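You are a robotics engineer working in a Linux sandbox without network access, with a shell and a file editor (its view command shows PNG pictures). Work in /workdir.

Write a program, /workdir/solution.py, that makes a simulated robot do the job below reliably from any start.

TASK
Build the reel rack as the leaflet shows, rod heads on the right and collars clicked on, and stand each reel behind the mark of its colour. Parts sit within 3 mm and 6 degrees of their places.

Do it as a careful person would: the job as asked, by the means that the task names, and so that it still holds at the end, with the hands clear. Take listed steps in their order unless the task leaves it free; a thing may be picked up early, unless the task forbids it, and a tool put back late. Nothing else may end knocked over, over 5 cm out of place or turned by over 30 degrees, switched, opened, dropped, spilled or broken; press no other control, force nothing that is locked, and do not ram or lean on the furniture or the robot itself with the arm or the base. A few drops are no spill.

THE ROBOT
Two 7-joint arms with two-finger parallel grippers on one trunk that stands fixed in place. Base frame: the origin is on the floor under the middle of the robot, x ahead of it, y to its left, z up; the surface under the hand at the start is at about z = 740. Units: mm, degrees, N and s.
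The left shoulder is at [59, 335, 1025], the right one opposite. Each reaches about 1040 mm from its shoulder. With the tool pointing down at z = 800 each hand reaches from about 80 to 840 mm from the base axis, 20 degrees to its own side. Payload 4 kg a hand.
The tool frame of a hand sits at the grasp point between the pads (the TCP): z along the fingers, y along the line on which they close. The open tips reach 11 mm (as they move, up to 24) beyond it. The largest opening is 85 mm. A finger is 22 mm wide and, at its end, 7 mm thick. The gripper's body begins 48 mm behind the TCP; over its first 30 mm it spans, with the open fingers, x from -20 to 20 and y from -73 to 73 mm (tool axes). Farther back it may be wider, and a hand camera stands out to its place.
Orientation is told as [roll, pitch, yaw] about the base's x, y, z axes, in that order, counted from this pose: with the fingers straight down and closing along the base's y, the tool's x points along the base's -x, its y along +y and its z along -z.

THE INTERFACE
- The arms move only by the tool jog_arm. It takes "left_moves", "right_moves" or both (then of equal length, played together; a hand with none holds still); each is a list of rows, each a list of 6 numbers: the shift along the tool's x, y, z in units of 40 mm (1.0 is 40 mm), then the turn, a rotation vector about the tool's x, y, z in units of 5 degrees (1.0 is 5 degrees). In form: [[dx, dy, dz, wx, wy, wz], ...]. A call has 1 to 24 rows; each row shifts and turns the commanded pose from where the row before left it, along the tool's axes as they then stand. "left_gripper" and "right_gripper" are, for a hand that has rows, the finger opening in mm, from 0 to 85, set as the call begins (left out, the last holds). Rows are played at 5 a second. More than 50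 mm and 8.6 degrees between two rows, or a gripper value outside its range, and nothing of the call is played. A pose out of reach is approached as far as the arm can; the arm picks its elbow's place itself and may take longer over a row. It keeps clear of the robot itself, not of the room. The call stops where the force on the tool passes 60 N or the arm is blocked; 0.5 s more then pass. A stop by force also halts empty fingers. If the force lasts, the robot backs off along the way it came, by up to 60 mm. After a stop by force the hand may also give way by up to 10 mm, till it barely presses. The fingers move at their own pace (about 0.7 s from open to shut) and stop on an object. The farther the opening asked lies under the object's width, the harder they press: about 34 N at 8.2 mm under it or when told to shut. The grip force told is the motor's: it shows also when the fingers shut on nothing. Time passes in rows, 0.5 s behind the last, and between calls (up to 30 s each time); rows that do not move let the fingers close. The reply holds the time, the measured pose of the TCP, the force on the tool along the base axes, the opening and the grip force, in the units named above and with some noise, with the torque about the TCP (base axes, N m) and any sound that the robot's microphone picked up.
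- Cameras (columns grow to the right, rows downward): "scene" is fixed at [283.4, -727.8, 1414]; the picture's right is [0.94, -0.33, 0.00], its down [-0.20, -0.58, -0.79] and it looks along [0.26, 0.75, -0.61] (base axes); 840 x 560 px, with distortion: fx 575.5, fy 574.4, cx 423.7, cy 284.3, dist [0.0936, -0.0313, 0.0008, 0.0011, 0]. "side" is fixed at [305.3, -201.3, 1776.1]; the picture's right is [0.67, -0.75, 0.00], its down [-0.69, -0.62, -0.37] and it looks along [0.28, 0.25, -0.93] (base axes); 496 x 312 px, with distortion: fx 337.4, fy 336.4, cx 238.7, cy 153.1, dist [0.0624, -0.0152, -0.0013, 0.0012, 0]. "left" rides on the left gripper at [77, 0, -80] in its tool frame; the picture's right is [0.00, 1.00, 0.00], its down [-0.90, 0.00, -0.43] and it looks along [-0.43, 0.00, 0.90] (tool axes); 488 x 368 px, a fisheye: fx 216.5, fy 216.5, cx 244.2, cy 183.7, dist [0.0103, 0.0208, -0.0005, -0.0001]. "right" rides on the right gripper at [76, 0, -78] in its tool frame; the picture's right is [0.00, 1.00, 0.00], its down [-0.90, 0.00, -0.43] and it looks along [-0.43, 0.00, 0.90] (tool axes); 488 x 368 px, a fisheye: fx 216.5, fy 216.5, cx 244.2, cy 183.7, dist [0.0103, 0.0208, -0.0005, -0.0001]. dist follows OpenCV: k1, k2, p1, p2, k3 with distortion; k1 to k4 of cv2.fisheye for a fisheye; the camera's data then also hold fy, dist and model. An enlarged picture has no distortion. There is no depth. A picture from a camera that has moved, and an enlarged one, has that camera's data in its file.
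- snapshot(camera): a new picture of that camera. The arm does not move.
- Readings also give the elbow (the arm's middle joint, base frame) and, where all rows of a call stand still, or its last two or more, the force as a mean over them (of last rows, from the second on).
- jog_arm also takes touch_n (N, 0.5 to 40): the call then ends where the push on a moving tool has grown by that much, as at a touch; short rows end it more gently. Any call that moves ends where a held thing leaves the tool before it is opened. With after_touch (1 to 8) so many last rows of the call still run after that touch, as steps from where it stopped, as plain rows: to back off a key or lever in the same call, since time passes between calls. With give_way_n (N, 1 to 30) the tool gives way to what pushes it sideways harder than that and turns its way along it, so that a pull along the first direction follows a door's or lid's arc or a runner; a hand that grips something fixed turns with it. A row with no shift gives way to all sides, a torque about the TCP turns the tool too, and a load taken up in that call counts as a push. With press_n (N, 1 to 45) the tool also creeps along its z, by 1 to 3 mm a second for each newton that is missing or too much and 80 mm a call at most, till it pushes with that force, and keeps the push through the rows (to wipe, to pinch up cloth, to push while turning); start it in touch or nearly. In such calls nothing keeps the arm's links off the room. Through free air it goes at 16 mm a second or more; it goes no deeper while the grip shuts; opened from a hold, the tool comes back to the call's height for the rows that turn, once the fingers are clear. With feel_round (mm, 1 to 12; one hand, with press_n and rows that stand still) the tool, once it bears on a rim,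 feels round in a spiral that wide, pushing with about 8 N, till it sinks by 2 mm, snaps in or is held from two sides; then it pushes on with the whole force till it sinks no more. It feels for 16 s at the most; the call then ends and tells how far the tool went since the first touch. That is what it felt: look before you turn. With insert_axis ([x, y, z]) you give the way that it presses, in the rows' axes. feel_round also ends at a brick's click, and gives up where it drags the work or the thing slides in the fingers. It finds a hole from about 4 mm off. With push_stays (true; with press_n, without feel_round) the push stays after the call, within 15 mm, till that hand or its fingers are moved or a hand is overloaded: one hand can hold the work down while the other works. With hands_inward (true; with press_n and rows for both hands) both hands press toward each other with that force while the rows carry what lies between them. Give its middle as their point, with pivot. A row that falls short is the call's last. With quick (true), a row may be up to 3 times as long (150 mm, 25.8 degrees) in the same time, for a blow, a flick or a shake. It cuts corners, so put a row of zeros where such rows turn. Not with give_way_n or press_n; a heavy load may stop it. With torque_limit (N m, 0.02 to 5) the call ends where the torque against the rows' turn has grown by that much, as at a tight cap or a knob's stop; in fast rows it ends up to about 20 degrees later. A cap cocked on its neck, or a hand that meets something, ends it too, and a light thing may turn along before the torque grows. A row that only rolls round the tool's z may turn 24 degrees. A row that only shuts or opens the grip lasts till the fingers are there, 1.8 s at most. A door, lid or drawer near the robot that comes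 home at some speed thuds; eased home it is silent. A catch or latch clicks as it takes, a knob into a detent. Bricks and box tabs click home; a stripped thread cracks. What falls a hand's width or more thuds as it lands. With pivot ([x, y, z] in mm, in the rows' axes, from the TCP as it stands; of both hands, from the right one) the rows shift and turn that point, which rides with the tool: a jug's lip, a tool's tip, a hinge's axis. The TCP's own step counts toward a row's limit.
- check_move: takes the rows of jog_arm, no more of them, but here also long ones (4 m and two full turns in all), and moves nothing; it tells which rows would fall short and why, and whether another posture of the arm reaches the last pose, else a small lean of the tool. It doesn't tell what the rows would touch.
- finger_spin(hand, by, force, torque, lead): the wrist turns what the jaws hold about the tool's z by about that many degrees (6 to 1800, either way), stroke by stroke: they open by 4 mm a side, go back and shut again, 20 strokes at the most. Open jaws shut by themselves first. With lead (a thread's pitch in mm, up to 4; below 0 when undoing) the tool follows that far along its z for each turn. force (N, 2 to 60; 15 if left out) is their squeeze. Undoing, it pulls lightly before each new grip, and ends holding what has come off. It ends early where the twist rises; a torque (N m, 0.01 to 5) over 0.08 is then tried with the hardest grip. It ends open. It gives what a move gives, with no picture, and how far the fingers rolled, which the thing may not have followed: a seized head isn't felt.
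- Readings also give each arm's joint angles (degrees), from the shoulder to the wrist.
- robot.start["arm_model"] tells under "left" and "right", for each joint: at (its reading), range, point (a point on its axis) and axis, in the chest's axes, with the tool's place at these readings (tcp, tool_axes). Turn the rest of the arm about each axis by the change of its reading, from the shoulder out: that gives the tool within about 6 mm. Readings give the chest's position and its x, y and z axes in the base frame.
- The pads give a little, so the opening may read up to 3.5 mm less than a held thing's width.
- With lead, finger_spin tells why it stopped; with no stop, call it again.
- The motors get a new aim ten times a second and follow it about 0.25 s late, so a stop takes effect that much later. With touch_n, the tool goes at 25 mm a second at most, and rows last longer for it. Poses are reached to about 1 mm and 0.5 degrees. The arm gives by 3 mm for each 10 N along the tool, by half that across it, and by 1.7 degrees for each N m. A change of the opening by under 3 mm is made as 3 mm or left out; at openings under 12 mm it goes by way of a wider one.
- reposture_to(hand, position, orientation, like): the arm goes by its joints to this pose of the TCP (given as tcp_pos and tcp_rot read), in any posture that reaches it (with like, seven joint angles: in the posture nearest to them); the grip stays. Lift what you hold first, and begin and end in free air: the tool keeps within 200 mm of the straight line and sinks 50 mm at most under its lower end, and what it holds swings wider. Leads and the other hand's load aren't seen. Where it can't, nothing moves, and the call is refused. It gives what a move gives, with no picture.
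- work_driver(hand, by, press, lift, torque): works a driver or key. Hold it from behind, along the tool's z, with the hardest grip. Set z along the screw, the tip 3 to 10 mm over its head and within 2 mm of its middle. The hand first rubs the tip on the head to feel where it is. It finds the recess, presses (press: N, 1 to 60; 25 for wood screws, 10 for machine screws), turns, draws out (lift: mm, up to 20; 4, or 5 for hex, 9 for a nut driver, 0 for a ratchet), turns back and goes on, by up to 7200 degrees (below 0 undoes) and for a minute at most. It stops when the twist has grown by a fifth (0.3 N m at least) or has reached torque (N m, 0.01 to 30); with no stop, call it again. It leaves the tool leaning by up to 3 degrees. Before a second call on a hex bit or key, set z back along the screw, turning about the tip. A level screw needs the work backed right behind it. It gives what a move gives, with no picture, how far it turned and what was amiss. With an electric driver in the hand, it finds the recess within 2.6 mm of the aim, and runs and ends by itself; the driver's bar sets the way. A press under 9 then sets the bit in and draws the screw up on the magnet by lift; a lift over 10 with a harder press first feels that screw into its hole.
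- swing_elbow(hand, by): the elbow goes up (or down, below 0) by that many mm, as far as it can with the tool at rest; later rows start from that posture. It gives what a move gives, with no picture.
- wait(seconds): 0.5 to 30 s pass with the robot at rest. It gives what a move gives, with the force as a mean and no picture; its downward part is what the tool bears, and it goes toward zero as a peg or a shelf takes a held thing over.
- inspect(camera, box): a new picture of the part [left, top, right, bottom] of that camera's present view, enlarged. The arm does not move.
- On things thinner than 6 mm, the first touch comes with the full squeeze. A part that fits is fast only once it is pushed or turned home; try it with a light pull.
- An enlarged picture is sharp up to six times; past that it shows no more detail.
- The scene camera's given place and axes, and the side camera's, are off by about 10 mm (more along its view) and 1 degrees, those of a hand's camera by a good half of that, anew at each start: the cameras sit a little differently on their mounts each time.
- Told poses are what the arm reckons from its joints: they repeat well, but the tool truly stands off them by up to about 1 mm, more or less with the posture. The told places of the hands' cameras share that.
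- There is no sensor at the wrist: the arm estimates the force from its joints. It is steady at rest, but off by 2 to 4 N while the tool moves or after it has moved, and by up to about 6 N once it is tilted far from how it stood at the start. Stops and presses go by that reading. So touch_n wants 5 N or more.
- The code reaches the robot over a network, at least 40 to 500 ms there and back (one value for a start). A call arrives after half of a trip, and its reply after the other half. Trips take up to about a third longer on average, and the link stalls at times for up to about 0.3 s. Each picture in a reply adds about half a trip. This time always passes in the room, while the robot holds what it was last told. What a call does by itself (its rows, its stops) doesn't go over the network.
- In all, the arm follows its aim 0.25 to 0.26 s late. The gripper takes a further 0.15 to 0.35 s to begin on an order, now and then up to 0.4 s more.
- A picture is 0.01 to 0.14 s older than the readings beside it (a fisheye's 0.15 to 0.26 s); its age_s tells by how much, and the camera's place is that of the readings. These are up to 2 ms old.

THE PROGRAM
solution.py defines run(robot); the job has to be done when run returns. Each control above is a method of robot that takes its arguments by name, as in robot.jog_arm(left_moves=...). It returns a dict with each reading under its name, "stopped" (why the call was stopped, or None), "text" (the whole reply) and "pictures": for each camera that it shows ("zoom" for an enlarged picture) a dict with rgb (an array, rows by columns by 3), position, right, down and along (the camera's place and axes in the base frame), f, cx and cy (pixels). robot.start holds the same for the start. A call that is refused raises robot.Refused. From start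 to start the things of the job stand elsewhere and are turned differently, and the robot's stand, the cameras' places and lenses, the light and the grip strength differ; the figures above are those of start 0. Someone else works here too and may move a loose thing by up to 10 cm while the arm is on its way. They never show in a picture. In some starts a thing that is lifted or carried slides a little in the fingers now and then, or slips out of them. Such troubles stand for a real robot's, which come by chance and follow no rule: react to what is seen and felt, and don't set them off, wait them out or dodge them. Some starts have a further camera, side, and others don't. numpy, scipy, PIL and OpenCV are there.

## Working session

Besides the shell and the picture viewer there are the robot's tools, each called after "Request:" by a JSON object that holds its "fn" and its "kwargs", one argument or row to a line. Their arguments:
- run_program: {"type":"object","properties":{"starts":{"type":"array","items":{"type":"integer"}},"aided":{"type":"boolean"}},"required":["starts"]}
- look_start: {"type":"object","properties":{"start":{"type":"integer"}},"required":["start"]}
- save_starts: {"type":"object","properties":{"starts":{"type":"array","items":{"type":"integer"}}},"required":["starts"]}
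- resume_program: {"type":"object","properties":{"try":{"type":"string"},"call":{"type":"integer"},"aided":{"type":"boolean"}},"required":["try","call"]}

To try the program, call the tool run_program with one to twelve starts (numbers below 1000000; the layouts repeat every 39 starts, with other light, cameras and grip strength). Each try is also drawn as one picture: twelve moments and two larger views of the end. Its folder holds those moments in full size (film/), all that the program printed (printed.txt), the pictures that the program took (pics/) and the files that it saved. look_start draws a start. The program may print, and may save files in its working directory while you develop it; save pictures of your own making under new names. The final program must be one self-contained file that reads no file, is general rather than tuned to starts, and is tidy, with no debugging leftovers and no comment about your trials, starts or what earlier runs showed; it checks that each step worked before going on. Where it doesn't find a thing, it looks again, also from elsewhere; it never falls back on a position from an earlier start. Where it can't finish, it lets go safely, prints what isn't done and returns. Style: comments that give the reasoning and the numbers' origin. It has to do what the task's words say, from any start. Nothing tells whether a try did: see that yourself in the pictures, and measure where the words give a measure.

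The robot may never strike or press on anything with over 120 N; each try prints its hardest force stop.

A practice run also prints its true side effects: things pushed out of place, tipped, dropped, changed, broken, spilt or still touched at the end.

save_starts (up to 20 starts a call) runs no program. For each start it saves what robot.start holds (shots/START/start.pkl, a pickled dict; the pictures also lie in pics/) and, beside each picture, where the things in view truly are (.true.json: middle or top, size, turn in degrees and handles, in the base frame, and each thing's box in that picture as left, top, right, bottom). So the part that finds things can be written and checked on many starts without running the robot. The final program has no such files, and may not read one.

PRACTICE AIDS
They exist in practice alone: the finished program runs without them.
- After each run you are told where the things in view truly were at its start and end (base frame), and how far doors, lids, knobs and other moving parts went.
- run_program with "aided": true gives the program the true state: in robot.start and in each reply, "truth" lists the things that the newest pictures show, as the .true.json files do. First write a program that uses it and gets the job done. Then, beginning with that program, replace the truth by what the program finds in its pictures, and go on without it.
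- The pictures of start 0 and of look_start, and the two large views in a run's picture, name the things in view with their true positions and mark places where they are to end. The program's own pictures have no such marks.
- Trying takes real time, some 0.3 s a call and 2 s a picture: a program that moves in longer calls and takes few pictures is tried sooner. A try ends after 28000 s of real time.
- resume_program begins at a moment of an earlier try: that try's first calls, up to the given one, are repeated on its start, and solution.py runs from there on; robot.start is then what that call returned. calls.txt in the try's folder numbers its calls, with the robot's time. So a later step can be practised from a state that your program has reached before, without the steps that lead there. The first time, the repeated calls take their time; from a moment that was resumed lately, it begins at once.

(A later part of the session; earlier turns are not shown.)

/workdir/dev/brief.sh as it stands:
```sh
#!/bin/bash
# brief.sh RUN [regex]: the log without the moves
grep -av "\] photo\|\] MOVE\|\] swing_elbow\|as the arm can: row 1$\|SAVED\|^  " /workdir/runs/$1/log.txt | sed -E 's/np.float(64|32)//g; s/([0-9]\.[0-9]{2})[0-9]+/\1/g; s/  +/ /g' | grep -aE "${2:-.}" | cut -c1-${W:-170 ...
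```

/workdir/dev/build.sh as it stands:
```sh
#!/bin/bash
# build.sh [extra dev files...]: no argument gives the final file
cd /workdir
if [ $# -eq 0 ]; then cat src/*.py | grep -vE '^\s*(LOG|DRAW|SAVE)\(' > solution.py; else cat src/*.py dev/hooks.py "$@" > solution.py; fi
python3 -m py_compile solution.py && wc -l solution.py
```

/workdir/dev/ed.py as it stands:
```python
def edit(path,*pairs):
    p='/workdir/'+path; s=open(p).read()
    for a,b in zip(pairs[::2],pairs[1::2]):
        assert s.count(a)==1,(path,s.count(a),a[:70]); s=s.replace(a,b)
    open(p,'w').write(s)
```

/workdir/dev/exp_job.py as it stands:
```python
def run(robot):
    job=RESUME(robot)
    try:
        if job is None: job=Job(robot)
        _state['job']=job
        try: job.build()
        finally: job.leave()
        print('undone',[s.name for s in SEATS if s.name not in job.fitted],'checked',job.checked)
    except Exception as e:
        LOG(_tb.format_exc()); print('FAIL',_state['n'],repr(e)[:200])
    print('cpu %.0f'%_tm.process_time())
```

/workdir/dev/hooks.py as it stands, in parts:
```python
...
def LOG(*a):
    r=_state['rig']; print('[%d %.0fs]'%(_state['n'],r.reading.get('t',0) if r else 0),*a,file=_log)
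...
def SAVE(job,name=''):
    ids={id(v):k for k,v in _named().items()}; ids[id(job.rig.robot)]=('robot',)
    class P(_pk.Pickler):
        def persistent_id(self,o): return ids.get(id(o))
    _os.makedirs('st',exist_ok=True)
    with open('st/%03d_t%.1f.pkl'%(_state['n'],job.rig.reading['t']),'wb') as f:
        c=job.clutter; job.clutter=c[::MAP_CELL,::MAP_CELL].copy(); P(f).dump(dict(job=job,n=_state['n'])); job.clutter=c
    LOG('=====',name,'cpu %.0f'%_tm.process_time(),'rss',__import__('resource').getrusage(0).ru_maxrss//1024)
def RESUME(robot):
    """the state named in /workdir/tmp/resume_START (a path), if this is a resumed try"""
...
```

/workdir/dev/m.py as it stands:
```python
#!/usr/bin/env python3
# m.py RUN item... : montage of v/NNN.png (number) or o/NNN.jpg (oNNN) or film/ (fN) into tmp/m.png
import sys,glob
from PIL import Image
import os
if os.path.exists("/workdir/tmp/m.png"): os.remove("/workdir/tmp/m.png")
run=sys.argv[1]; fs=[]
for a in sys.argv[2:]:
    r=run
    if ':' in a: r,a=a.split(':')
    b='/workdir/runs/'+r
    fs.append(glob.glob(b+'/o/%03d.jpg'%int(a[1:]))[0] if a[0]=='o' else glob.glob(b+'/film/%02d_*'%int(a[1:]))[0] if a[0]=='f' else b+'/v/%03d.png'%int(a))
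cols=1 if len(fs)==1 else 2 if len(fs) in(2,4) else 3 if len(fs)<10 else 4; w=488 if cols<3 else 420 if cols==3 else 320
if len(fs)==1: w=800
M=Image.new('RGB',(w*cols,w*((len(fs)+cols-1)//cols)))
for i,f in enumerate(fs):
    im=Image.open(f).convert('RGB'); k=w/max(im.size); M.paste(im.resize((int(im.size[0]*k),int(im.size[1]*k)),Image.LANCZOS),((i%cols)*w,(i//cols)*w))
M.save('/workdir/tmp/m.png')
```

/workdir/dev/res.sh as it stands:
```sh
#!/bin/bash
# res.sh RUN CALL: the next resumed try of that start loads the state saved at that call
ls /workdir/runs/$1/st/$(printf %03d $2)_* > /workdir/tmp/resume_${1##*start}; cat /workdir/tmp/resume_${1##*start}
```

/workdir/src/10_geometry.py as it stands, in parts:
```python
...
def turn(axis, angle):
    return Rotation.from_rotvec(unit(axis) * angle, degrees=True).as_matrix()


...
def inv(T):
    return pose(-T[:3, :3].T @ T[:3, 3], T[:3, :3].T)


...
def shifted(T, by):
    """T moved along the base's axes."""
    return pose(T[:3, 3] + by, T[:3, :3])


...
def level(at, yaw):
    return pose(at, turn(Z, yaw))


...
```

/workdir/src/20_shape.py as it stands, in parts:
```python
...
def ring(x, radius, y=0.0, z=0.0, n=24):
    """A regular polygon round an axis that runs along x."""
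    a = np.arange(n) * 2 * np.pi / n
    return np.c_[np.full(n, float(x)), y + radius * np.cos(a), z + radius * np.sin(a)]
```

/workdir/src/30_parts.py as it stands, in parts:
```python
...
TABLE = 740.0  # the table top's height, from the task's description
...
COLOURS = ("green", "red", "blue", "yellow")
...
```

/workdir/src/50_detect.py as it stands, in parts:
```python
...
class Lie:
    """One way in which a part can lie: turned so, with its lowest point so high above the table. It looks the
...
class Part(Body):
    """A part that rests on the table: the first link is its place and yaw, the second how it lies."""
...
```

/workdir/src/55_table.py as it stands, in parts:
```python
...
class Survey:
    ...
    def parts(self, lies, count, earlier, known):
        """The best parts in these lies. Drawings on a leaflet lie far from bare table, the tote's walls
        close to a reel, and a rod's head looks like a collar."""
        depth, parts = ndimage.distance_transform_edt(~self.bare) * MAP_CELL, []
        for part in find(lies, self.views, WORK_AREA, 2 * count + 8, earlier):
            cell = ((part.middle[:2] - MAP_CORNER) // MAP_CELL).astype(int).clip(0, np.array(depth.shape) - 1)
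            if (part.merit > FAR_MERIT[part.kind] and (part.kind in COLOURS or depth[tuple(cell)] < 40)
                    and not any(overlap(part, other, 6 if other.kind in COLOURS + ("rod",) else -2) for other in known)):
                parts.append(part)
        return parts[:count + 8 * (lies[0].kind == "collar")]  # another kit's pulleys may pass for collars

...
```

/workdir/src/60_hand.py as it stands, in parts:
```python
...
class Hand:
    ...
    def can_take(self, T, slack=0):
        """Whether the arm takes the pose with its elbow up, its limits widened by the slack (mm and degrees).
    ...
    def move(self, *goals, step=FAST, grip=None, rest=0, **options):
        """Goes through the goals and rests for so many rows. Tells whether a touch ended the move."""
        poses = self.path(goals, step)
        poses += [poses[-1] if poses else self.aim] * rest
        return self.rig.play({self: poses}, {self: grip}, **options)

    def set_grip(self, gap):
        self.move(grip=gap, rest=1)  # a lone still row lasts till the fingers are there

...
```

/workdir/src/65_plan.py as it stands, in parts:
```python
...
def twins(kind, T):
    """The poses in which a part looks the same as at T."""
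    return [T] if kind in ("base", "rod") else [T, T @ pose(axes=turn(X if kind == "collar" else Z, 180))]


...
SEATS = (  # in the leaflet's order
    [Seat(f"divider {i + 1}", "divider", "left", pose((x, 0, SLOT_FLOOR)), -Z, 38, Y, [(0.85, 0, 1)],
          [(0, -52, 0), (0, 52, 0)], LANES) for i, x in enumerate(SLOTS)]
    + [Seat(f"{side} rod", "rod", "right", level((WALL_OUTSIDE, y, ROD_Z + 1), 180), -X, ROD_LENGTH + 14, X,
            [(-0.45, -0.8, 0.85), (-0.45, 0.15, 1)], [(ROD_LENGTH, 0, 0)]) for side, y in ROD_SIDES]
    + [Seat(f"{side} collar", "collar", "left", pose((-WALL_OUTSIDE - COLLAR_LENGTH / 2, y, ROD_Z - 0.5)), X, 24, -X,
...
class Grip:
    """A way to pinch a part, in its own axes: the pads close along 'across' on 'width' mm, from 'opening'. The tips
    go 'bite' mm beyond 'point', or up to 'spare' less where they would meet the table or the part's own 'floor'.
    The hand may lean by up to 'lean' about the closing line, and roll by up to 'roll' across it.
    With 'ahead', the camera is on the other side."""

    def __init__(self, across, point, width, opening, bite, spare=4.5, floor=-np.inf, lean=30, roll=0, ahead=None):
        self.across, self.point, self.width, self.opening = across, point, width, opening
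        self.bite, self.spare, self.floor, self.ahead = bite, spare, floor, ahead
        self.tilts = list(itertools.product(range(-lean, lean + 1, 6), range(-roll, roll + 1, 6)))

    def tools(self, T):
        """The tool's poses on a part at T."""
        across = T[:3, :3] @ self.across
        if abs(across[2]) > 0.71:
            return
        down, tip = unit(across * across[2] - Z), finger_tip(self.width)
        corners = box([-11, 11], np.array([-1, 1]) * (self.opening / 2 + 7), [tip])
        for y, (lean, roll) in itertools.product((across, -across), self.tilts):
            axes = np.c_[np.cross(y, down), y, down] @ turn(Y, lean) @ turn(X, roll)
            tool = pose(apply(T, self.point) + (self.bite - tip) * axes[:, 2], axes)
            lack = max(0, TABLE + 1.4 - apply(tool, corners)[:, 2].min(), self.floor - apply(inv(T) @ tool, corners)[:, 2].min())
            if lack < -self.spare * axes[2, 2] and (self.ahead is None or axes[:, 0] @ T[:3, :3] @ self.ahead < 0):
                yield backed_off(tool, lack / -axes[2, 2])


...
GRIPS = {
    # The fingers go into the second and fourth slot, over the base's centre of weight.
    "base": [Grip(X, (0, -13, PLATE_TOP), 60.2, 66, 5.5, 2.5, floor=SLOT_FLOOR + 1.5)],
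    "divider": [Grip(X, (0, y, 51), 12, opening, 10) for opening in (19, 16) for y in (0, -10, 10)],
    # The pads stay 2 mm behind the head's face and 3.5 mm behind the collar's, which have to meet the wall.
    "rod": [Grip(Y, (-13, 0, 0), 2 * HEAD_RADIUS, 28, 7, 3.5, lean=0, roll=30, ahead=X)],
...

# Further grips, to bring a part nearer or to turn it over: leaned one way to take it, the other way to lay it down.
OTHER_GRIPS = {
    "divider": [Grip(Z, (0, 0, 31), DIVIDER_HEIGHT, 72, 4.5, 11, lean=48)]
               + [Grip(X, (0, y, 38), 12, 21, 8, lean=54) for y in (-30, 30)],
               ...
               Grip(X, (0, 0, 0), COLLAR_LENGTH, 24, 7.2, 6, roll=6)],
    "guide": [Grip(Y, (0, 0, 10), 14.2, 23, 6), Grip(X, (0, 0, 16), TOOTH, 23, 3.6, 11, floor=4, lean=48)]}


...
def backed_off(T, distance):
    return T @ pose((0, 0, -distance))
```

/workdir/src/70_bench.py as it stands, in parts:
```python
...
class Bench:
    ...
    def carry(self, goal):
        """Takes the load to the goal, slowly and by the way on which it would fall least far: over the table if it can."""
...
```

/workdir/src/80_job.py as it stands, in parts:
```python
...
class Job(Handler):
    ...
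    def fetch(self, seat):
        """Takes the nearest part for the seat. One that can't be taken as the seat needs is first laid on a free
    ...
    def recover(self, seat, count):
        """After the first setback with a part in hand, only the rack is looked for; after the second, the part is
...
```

View /workdir/tmp/m.png

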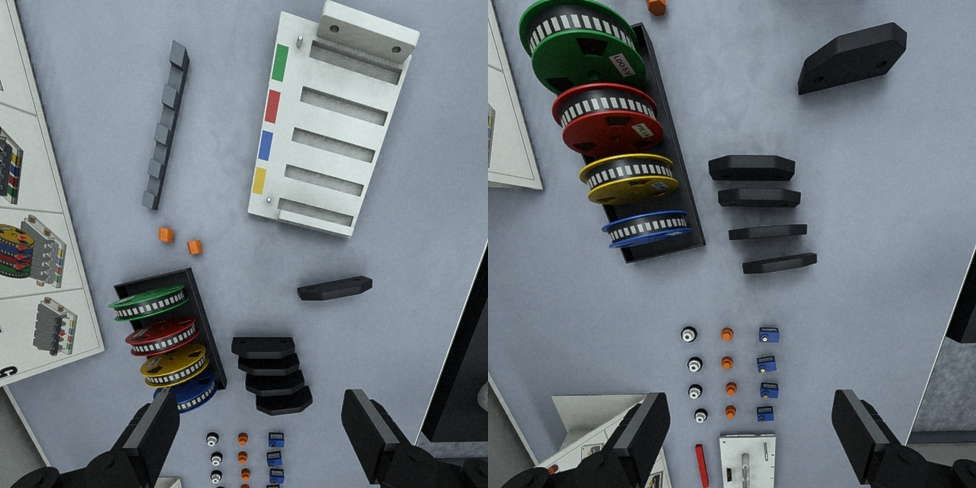

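```bash
cd /workdir/dev; cat > p1.py <<'E'
from ed import edit
edit('src/55_table.py','depth[tuple(cell)] < 40','depth[tuple(cell)] < 45')
edit('src/65_plan.py',
'''floor=4, lean=48)]}
''','''floor=4, lean=48)],
    # A reel that lies flat is wider than the hand opens: it is pinched across a chord, as near its middle as can be.
    **{colour: GRIPS[colour] + [Grip(np.cross(X, out), 34 * out, 82, 85, 0, lean=48, ahead=out) for out in ring(0, 1, n=12)]
       for colour in COLOURS}}
''')
E
python3 p1.py; cat > exp_flat.py <<'E'
def topple(job,seat,at,yaw,lean=40):
    job.fetch(seat); load,hand=job.load,job.load.hand
    best=None
    for y in (yaw,yaw+180):
      for s in (1,-1):
        lie=Lie(load.kind,turn(Y,s*lean),2); p=Part(lie,level((*at,TABLE),y))
        for T in twins(load.kind,p.T):
            tool=T@inv(load.in_hand)
            if hand.can_take(tool) and hand.can_take(backed_off(tool,40)) and best is None: best=tool
    job.carry(shifted(best,Z*30)); hand.move(best,step=4,rest=1); hand.set_grip(85); hand.move(backed_off(hand.aim,60))
    job.in_work=Part(load.part.lie,level((*at,TABLE),0)); job.load=None; job.disturbed.add(seat.kind)
def run(robot):
    job=RESUME(robot); _state['job']=job
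    try:
        seat=SEATS[-4]
        if seat.kind not in job.disturbed:
            topple(job,seat,(520,110),90)
            job.recover(seat,1); SAVE(job,'flat')
        job.fetch(seat); print('fetched',job.load.T[:3,3])
    except Exception as e:
        LOG(_tb.format_exc()); print('FAIL',_state['n'],repr(e)[:200])
E
cd ..; dev/build.sh dev/exp_flat.py; grep "=====" runs/026_start56/log.txt | cut -c1-40 | tail -6; ls runs/026_start56/st | tail -6
```

```text
2144 solution.py
[320 602s] ===== tape guide cpu 40 rss 3
[346 645s] ===== green reel cpu 42 rss 3
[370 685s] ===== red reel cpu 43 rss 333
[395 728s] ===== blue reel cpu 45 rss 33
[421 775s] ===== yellow reel cpu 47 rss 
[447 820s] ===== the last check cpu 49 r
320_t602.2.pkl
346_t645.1.pkl
370_t685.2.pkl
395_t727.9.pkl
421_t774.8.pkl
447_t819.6.pkl
```

```bash
cd /workdir; dev/res.sh 026_start56 346
```

```text
/workdir/runs/026_start56/st/346_t645.1.pkl
```

Request:
{"fn": "resume_program", "kwargs": {
  "try": "026_start56",
  "call": 346,
  "aided": true
}}

```text
start 56: the program ran to its end; ended at 760 s after 42 calls; force stops 0; side effects: rack green is still touched; picture: runs/027_start56/film.png
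truly, at the start (base frame, mm): reel rack base middle [473.0, -51.0, 763.0], turned -15.0 degrees; black divider middle [401.0, 274.0, 771.0], turned -102.0 degrees; black divider middle [497.0, 321.0, 771.0], turned -87.0 degrees; black divider middle [523.0, 251.0, 771.0], turned -113.0 degrees; black divider middle [415.0, 100.0, 771.0], turned -74.0 degrees; black divider middle [576.0, 90.0, 771.0], turned -65.0 degrees; steel rod middle [619.0, -322.0, 758.0], turned 20.0 degrees; steel rod middle [665.0, -303.0, 758.0], turned 20.0 degrees; grey tape guide middle [647.0, -94.0, 750.0], turned -103.0 degrees; blue reel middle [668.0, 353.0, 793.0], turned 38.0 degrees; yellow reel middle [670.0, 302.0, 793.0], turned 38.0 degrees; red reel middle [672.0, 251.0, 793.0], turned 38.0 degrees; green reel middle [674.0, 201.0, 793.0], turned 38.0 degrees; orange collar middle [702.0, 36.0, 749.0], turned 48.0 degrees; orange collar middle [694.0, 122.0, 749.0], turned 117.0 degrees; blue servo middle [507.0, 437.0, 757.0], turned -93.0 degrees
truly, at the end (base frame, mm): reel rack base middle [405.0, -100.0, 763.0], turned -90.0 degrees; black divider middle [422.0, -136.0, 781.0], turned -90.0 degrees; black divider middle [422.0, -173.0, 781.0], turned -90.0 degrees; black divider middle [422.0, -99.0, 781.0], turned -90.0 degrees; black divider middle [421.0, -26.0, 781.0], turned -90.0 degrees; black divider middle [421.0, -63.0, 781.0], turned -90.0 degrees; steel rod middle [388.0, -102.0, 773.0], turned 0.0 degrees; steel rod middle [455.0, -102.0, 773.0], turned -180.0 degrees; grey tape guide middle [355.0, -100.0, 768.0], turned 90.0 degrees; blue reel middle [668.0, 353.0, 793.0], turned -88.0 degrees; yellow reel middle [670.0, 302.0, 793.0], turned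 -88.0 degrees; red reel middle [672.0, 251.0, 793.0], turned -87.0 degrees; green reel middle [521.0, 141.0, 750.0], turned -89.0 degrees; orange collar middle [455.0, 3.0, 773.0], turned 1.0 degrees; orange collar middle [387.0, 3.0, 773.0], turned 1.0 degrees; reel tote middle [671.0, 277.0, 754.0], turned 92.0 degrees
FAIL 388 Setback('the fingers met something on the way to the green')
```

```bash
cd /workdir; W=260 dev/brief.sh 027_start56 | grep -v sits | cut -c1-260; tail -12 runs/027_start56/log.txt | cut -c1-220
```

```text
[346 645s] RESUMED /workdir/runs/026_start56/st/346_t645.1.pkl t then 645.1 now 645.6
[349 652s] find_again green merit 0.93 [673.12 200.87 793. ] yaw 91.6 true ([674.0, 201.0, 793.0], 38.0, 90)
[349 652s] grasp left [0. 0. 0.] width 20.0
[352 656s] second look green 0.96
[354 660s] carry green via [585. 140.23] length 172 fall [46. 46. 33. 34.]
[368 686s] survey [('green', 1, 520.0, 141.0, 750.0, 0.96), ('red', 0, 672.0, 249.0, 793.0, 0.99), ('blue', 0, 669.0, 352.0, 793.0, 0.86), ('yellow', 0, 671.0, 301.0, 793.0, 0.7)] rack [404.63 -99.96 764.5 ]
[373 712s] align [0.97 0.96] [ 1.36 -0.54 0.46 -0.08 -0.08 0.1 ]
[381 732s] study green [520.27 140.64 750.01] [(1, array([520., 140., 750.]), 0.97)] true ([521.0, 141.0, 750.0], -89.0, 0)
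[381 732s] ===== flat cpu 29 rss 234
[384 753s] find_again green merit 1.00 [519.85 139.51 750. ] yaw -160.4 true ([521.0, 141.0, 750.0], -89.0, 0)
[384 753s] grasp left [ -0. -36. -0.] width 82
[387 756s] second look green 0.99
[388 760s] Traceback (most recent call last):
<run_path>.Setback: the fingers met something on the way to the green
  File "solution.py", line 1734, in fetch
    laid = self.relay(part, self.resting_places(part, seat, max(part.lie.steps - 1, 0)))
  File "solution.py", line 1680, in relay
    if not self.pick(part, lambda: self.plan_relay(part, places)):
           ~~~~~~~~~^^^^^^^^^^^^^^^^^^^^^^^^^^^^^^^^^^^^^^^^^^^^^
  File "solution.py", line 1528, in pick
    self.pinch(load)
    ~~~~~~~~~~^^^^^^
  File "solution.py", line 1499, in pinch
    raise Setback(f"the fingers met something on the way to the {load.kind}")
<run_path>.Setback: the fingers met something on the way to the green
```

```bash
cd /workdir; grep -E "^\[38[3-8] " runs/027_start56/log.txt | grep -E "MOVE|TEXT" | cut -c1-330; ls runs/027_start56/st; python3 dev/m.py 027_start56 384 387 f10 f11; uptime
```

```text
[383 753s] MOVE pick/travel moves=8 gripper=85.0 l [507.5, 171.5, 844.9] [-0.1, -36.4, -69.6] F[-3.1, -0.6, -3.4] g85.1/0 q[-5, 35, -4, 118, -67, 35, -49] 
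[385 755s] MOVE pick/set_grip moves=1 gripper=85.0 l [507.6, 171.4, 845.0] [0.0, -36.3, -69.7] F[-3.0, -0.6, -3.7] g85.1/0 q[-5, 34, -4, 118, -67, 35, -49] 
[386 756s] MOVE pick/travel moves=2 gripper=85.0 l [514.2, 152.4, 816.4] [0.0, -35.9, -70.4] F[-2.8, 0.7, -3.6] g85.1/0 q[-4, 39, -6, 117, -72, 31, -45] 
[388 760s] MOVE pick/pinch touch_n=9.0 moves=16 l [525.6, 122.9, 775.1] [0.1, -35.9, -70.4] F[-2.8, 0.6, -2.3] g85.1/0 q[-2, 46, -10, 114, -81, 25, -37] stopped in row 14 (left hand): the force on the tool changed by as much as was asked; the commanded pose now lies on the row's line, as far 
381_t732.1.pkl
 20:32:44 up 10:59,  0 users,  load average: 0.16, 0.13, 0.27
```

View /workdir/tmp/m.png

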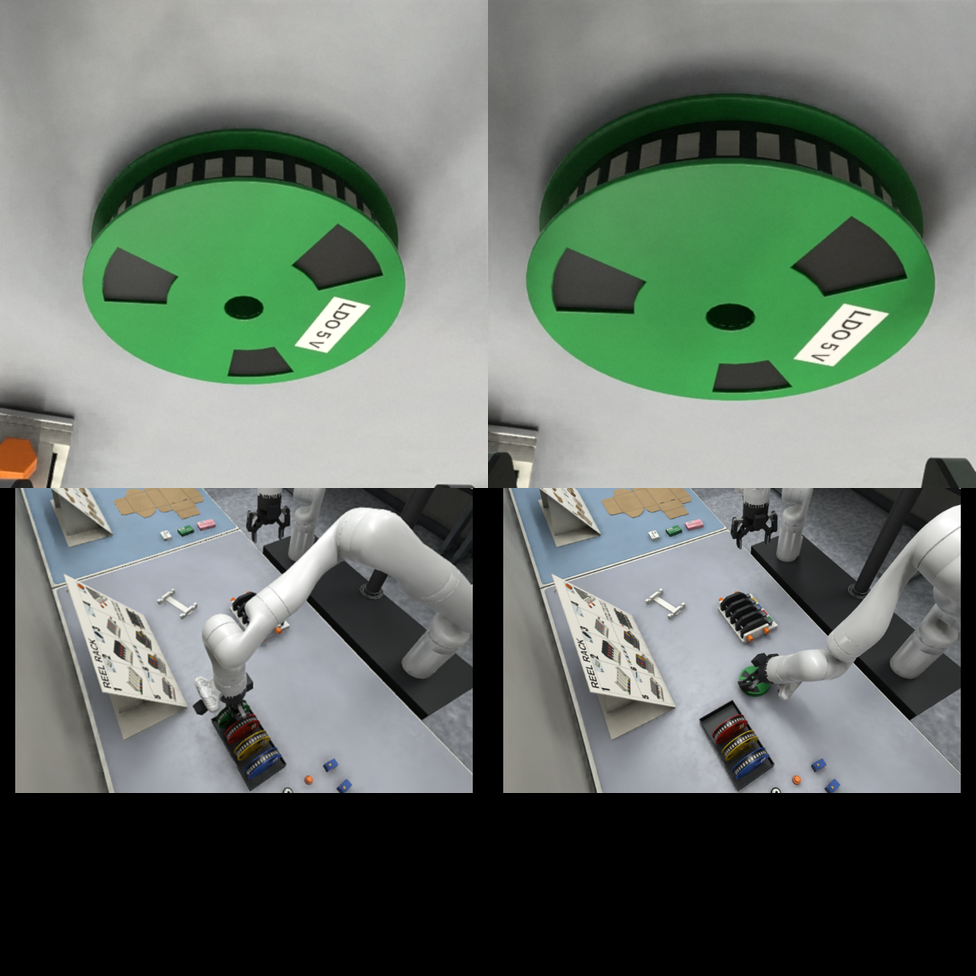

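```bash
cd /workdir/dev; cat > p1.py <<'E'
from ed import edit
edit('src/65_plan.py',
'''    With 'ahead', the camera is on the other side."""
''','''    With 'ahead', the camera is on the other side; with 'inward', the fingers point toward the part's origin."""
''',
'''lean=30, roll=0, ahead=None):
''','''lean=30, roll=0, ahead=None, inward=False):
''',
'''self.floor, self.ahead = bite, spare, floor, ahead
''','''self.floor, self.ahead, self.inward = bite, spare, floor, ahead, inward
''',
'''            if lack < -self.spare * axes[2, 2] and (self.ahead is None or axes[:, 0] @ T[:3, :3] @ self.ahead < 0):
''','''            camera, _, fingers = axes.T @ T[:3, :3]
            if (lack < -self.spare * axes[2, 2] and (self.ahead is None or camera @ self.ahead < 0)
                    and (not self.inward or fingers @ self.point < 0)):
''',
'lean=48, ahead=out)','lean=48, inward=True)')
E
python3 p1.py; cd ..; dev/build.sh dev/exp_flat.py; head -3 runs/027_start56/calls.txt | cut -c1-150; tail -9 runs/027_start56/calls.txt | cut -c1-100
```

```text
2146 solution.py
1 3.3 s jog_arm
2 3.5 s inspect
3 3.8 s inspect
380 732.1 s swing_elbow
381 732.2 s inspect
382 750.5 s jog_arm
383 752.8 s jog_arm
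384 752.9 s inspect
385 754.9 s jog_arm
386 756.0 s jog_arm
387 756.2 s inspect
388 759.7 s jog_arm
```

Request:
{"fn": "resume_program", "kwargs": {
  "try": "026_start56",
  "call": 346,
  "aided": true
}}

```text
start 56: the program ran to its end; ended at 764 s after 43 calls; force stops 0; side effects: none; picture: runs/028_start56/film.png
truly, at the start (base frame, mm): reel rack base middle [473.0, -51.0, 763.0], turned -15.0 degrees; black divider middle [401.0, 274.0, 771.0], turned -102.0 degrees; black divider middle [497.0, 321.0, 771.0], turned -87.0 degrees; black divider middle [523.0, 251.0, 771.0], turned -113.0 degrees; black divider middle [415.0, 100.0, 771.0], turned -74.0 degrees; black divider middle [576.0, 90.0, 771.0], turned -65.0 degrees; steel rod middle [619.0, -322.0, 758.0], turned 20.0 degrees; steel rod middle [665.0, -303.0, 758.0], turned 20.0 degrees; grey tape guide middle [647.0, -94.0, 750.0], turned -103.0 degrees; blue reel middle [668.0, 353.0, 793.0], turned 38.0 degrees; yellow reel middle [670.0, 302.0, 793.0], turned 38.0 degrees; red reel middle [672.0, 251.0, 793.0], turned 38.0 degrees; green reel middle [674.0, 201.0, 793.0], turned 38.0 degrees; orange collar middle [702.0, 36.0, 749.0], turned 48.0 degrees; orange collar middle [694.0, 122.0, 749.0], turned 117.0 degrees; blue servo middle [507.0, 437.0, 757.0], turned -93.0 degrees
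truly, at the end (base frame, mm): reel rack base middle [405.0, -100.0, 763.0], turned -90.0 degrees; black divider middle [422.0, -136.0, 781.0], turned -90.0 degrees; black divider middle [422.0, -173.0, 781.0], turned -90.0 degrees; black divider middle [422.0, -99.0, 781.0], turned -90.0 degrees; black divider middle [421.0, -26.0, 781.0], turned -90.0 degrees; black divider middle [421.0, -63.0, 781.0], turned -90.0 degrees; steel rod middle [388.0, -102.0, 773.0], turned 0.0 degrees; steel rod middle [455.0, -102.0, 773.0], turned -180.0 degrees; grey tape guide middle [355.0, -100.0, 768.0], turned 90.0 degrees; blue reel middle [668.0, 353.0, 793.0], turned -88.0 degrees; yellow reel middle [670.0, 302.0, 793.0], turned -87.0 degrees; red reel middle [672.0, 251.0, 793.0], turned -87.0 degrees; green reel middle [553.0, 138.0, 750.0], turned -87.0 degrees; orange collar middle [455.0, 3.0, 773.0], turned 1.0 degrees; orange collar middle [387.0, 3.0, 773.0], turned 1.0 degrees; reel tote middle [671.0, 277.0, 754.0], turned 92.0 degrees
FAIL 389 Setback('stopped in row 1 (right hand): the held thing left the tool; the commanded pose is now the measured one')
```

```bash
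cd /workdir; sed -n '/===== flat/,$p' runs/028_start56/log.txt | grep -v photo | cut -c1-200 | head -50
```

```text
[381 734s] ===== flat cpu 29 rss 236
[382 751s] MOVE make_room/park moves=8 l [400.8, 428.7, 1019.3] [0.0, 0.2, 104.4] F[-0.3, -1.3, -0.8] g85.1/0 q[-24, 9, -9, 102, 1, 69, 91] 
[383 754s] MOVE pick/travel moves=13 gripper=85.0 r [425.0, 184.5, 843.6] [0.0, 36.0, 156.0] F[0.0, -0.1, 0.0] g85.1/0 q[76, 57, 10, 64, 30, 65, -109] 
[384 754s] find_again green merit 0.99 [519.86 142.76 750.  ] yaw 36.9 true ([520.0, 143.0, 750.0], -89.0, 0)
[384 754s] grasp right [-0. 36. -0.] width 82
[385 757s] MOVE pick/set_grip moves=1 gripper=85.0 r [425.9, 183.9, 843.5] [0.1, 36.0, 156.0] F[0.0, -0.4, 0.6] g85.1/0 q[76, 57, 10, 64, 30, 65, -108] 
[386 758s] MOVE pick/travel moves=3 gripper=85.0 r [465.0, 166.9, 785.2] [0.3, 36.0, 156.9] F[-0.8, 0.9, -0.2] g85.1/0 q[72, 61, 11, 67, 32, 57, -109] 
[387 758s] second look green 1.00
[388 760s] MOVE pick/pinch touch_n=9.0 moves=8 r [482.0, 159.3, 761.2] [0.4, 36.1, 156.9] F[-1.9, 0.4, 1.9] g85.1/2 q[71, 64, 12, 66, 32, 54, -109] 
[389 764s] MOVE pinch/set_grip moves=1 gripper=0.0 r [480.2, 162.5, 765.6] [-0.2, 36.1, 157.0] F[-1.6, 0.1, 0.9] g0.0/36 q[71, 63, 12, 67, 32, 54, -109] stopped in row 1 (right hand): the held thing l
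[389 764s] Traceback (most recent call last):
  File "solution.py", line 2144, in run
    job.fetch(seat); print('fetched',job.load.T[:3,3])
    ~~~~~~~~~^^^^^^
  File "solution.py", line 1736, in fetch
    laid = self.relay(part, self.resting_places(part, seat, max(part.lie.steps - 1, 0)))
  File "solution.py", line 1682, in relay
    if not self.pick(part, lambda: self.plan_relay(part, places)):
           ~~~~~~~~~^^^^^^^^^^^^^^^^^^^^^^^^^^^^^^^^^^^^^^^^^^^^^
  File "solution.py", line 1530, in pick
    self.pinch(load)
    ~~~~~~~~~~^^^^^^
  File "solution.py", line 1502, in pinch
    hand.set_grip(0)
    ~~~~~~~~~~~~~^^^
  File "solution.py", line 940, in set_grip
    self.move(grip=gap, rest=1)  # a lone still row lasts till the fingers are there
    ~~~~~~~~~^^^^^^^^^^^^^^^^^^
  File "solution.py", line 937, in move
    return self.rig.play({self: poses}, {self: grip}, **options)
           ~~~~~~~~~~~~~^^^^^^^^^^^^^^^^^^^^^^^^^^^^^^^^^^^^^^^^
  File "solution.py", line 1038, in play
    raise Setback(stopped)
<run_path>.Setback: stopped in row 1 (right hand): the held thing left the tool; the commanded pose is now the measured one
```

```bash
cd /workdir/dev; cat > p1.py <<'E'
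from ed import edit
edit('src/65_plan.py',
'''    With 'ahead', the camera is on the other side; with 'inward', the fingers point toward the part's origin."""
''','''    With 'ahead', the camera is on the other side."""
''',
'''lean=30, roll=0, ahead=None, inward=False):
''','''lean=30, roll=0, ahead=None):
''',
'''self.floor, self.ahead, self.inward = bite, spare, floor, ahead, inward
''','''self.floor, self.ahead = bite, spare, floor, ahead
''',
'''            camera, _, fingers = axes.T @ T[:3, :3]
            if (lack < -self.spare * axes[2, 2] and (self.ahead is None or camera @ self.ahead < 0)
                    and (not self.inward or fingers @ self.point < 0)):
''','''            if lack < -self.spare * axes[2, 2] and (self.ahead is None or axes[:, 0] @ T[:3, :3] @ self.ahead < 0):
''',
'''floor=4, lean=48)],
    # A reel that lies flat is wider than the hand opens: it is pinched across a chord, as near its middle as can be.
    **{colour: GRIPS[colour] + [Grip(np.cross(X, out), 34 * out, 82, 85, 0, lean=48, inward=True) for out in ring(0, 1, n=12)]
       for colour in COLOURS}}
''','''floor=4, lean=48)]}
''',
'''# Further grips, to bring a part nearer or to turn it over: leaned one way to take it, the other way to lay it down.
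''','''# Further grips, to bring a part nearer or to turn it over: leaned one way to take it, the other way to lay it down.
# There is none for a reel that lies flat: it is wider than the hand opens.
''')
E
python3 p1.py; cd ..; dev/build.sh dev/exp_job.py
```

```text
2132 solution.py
```

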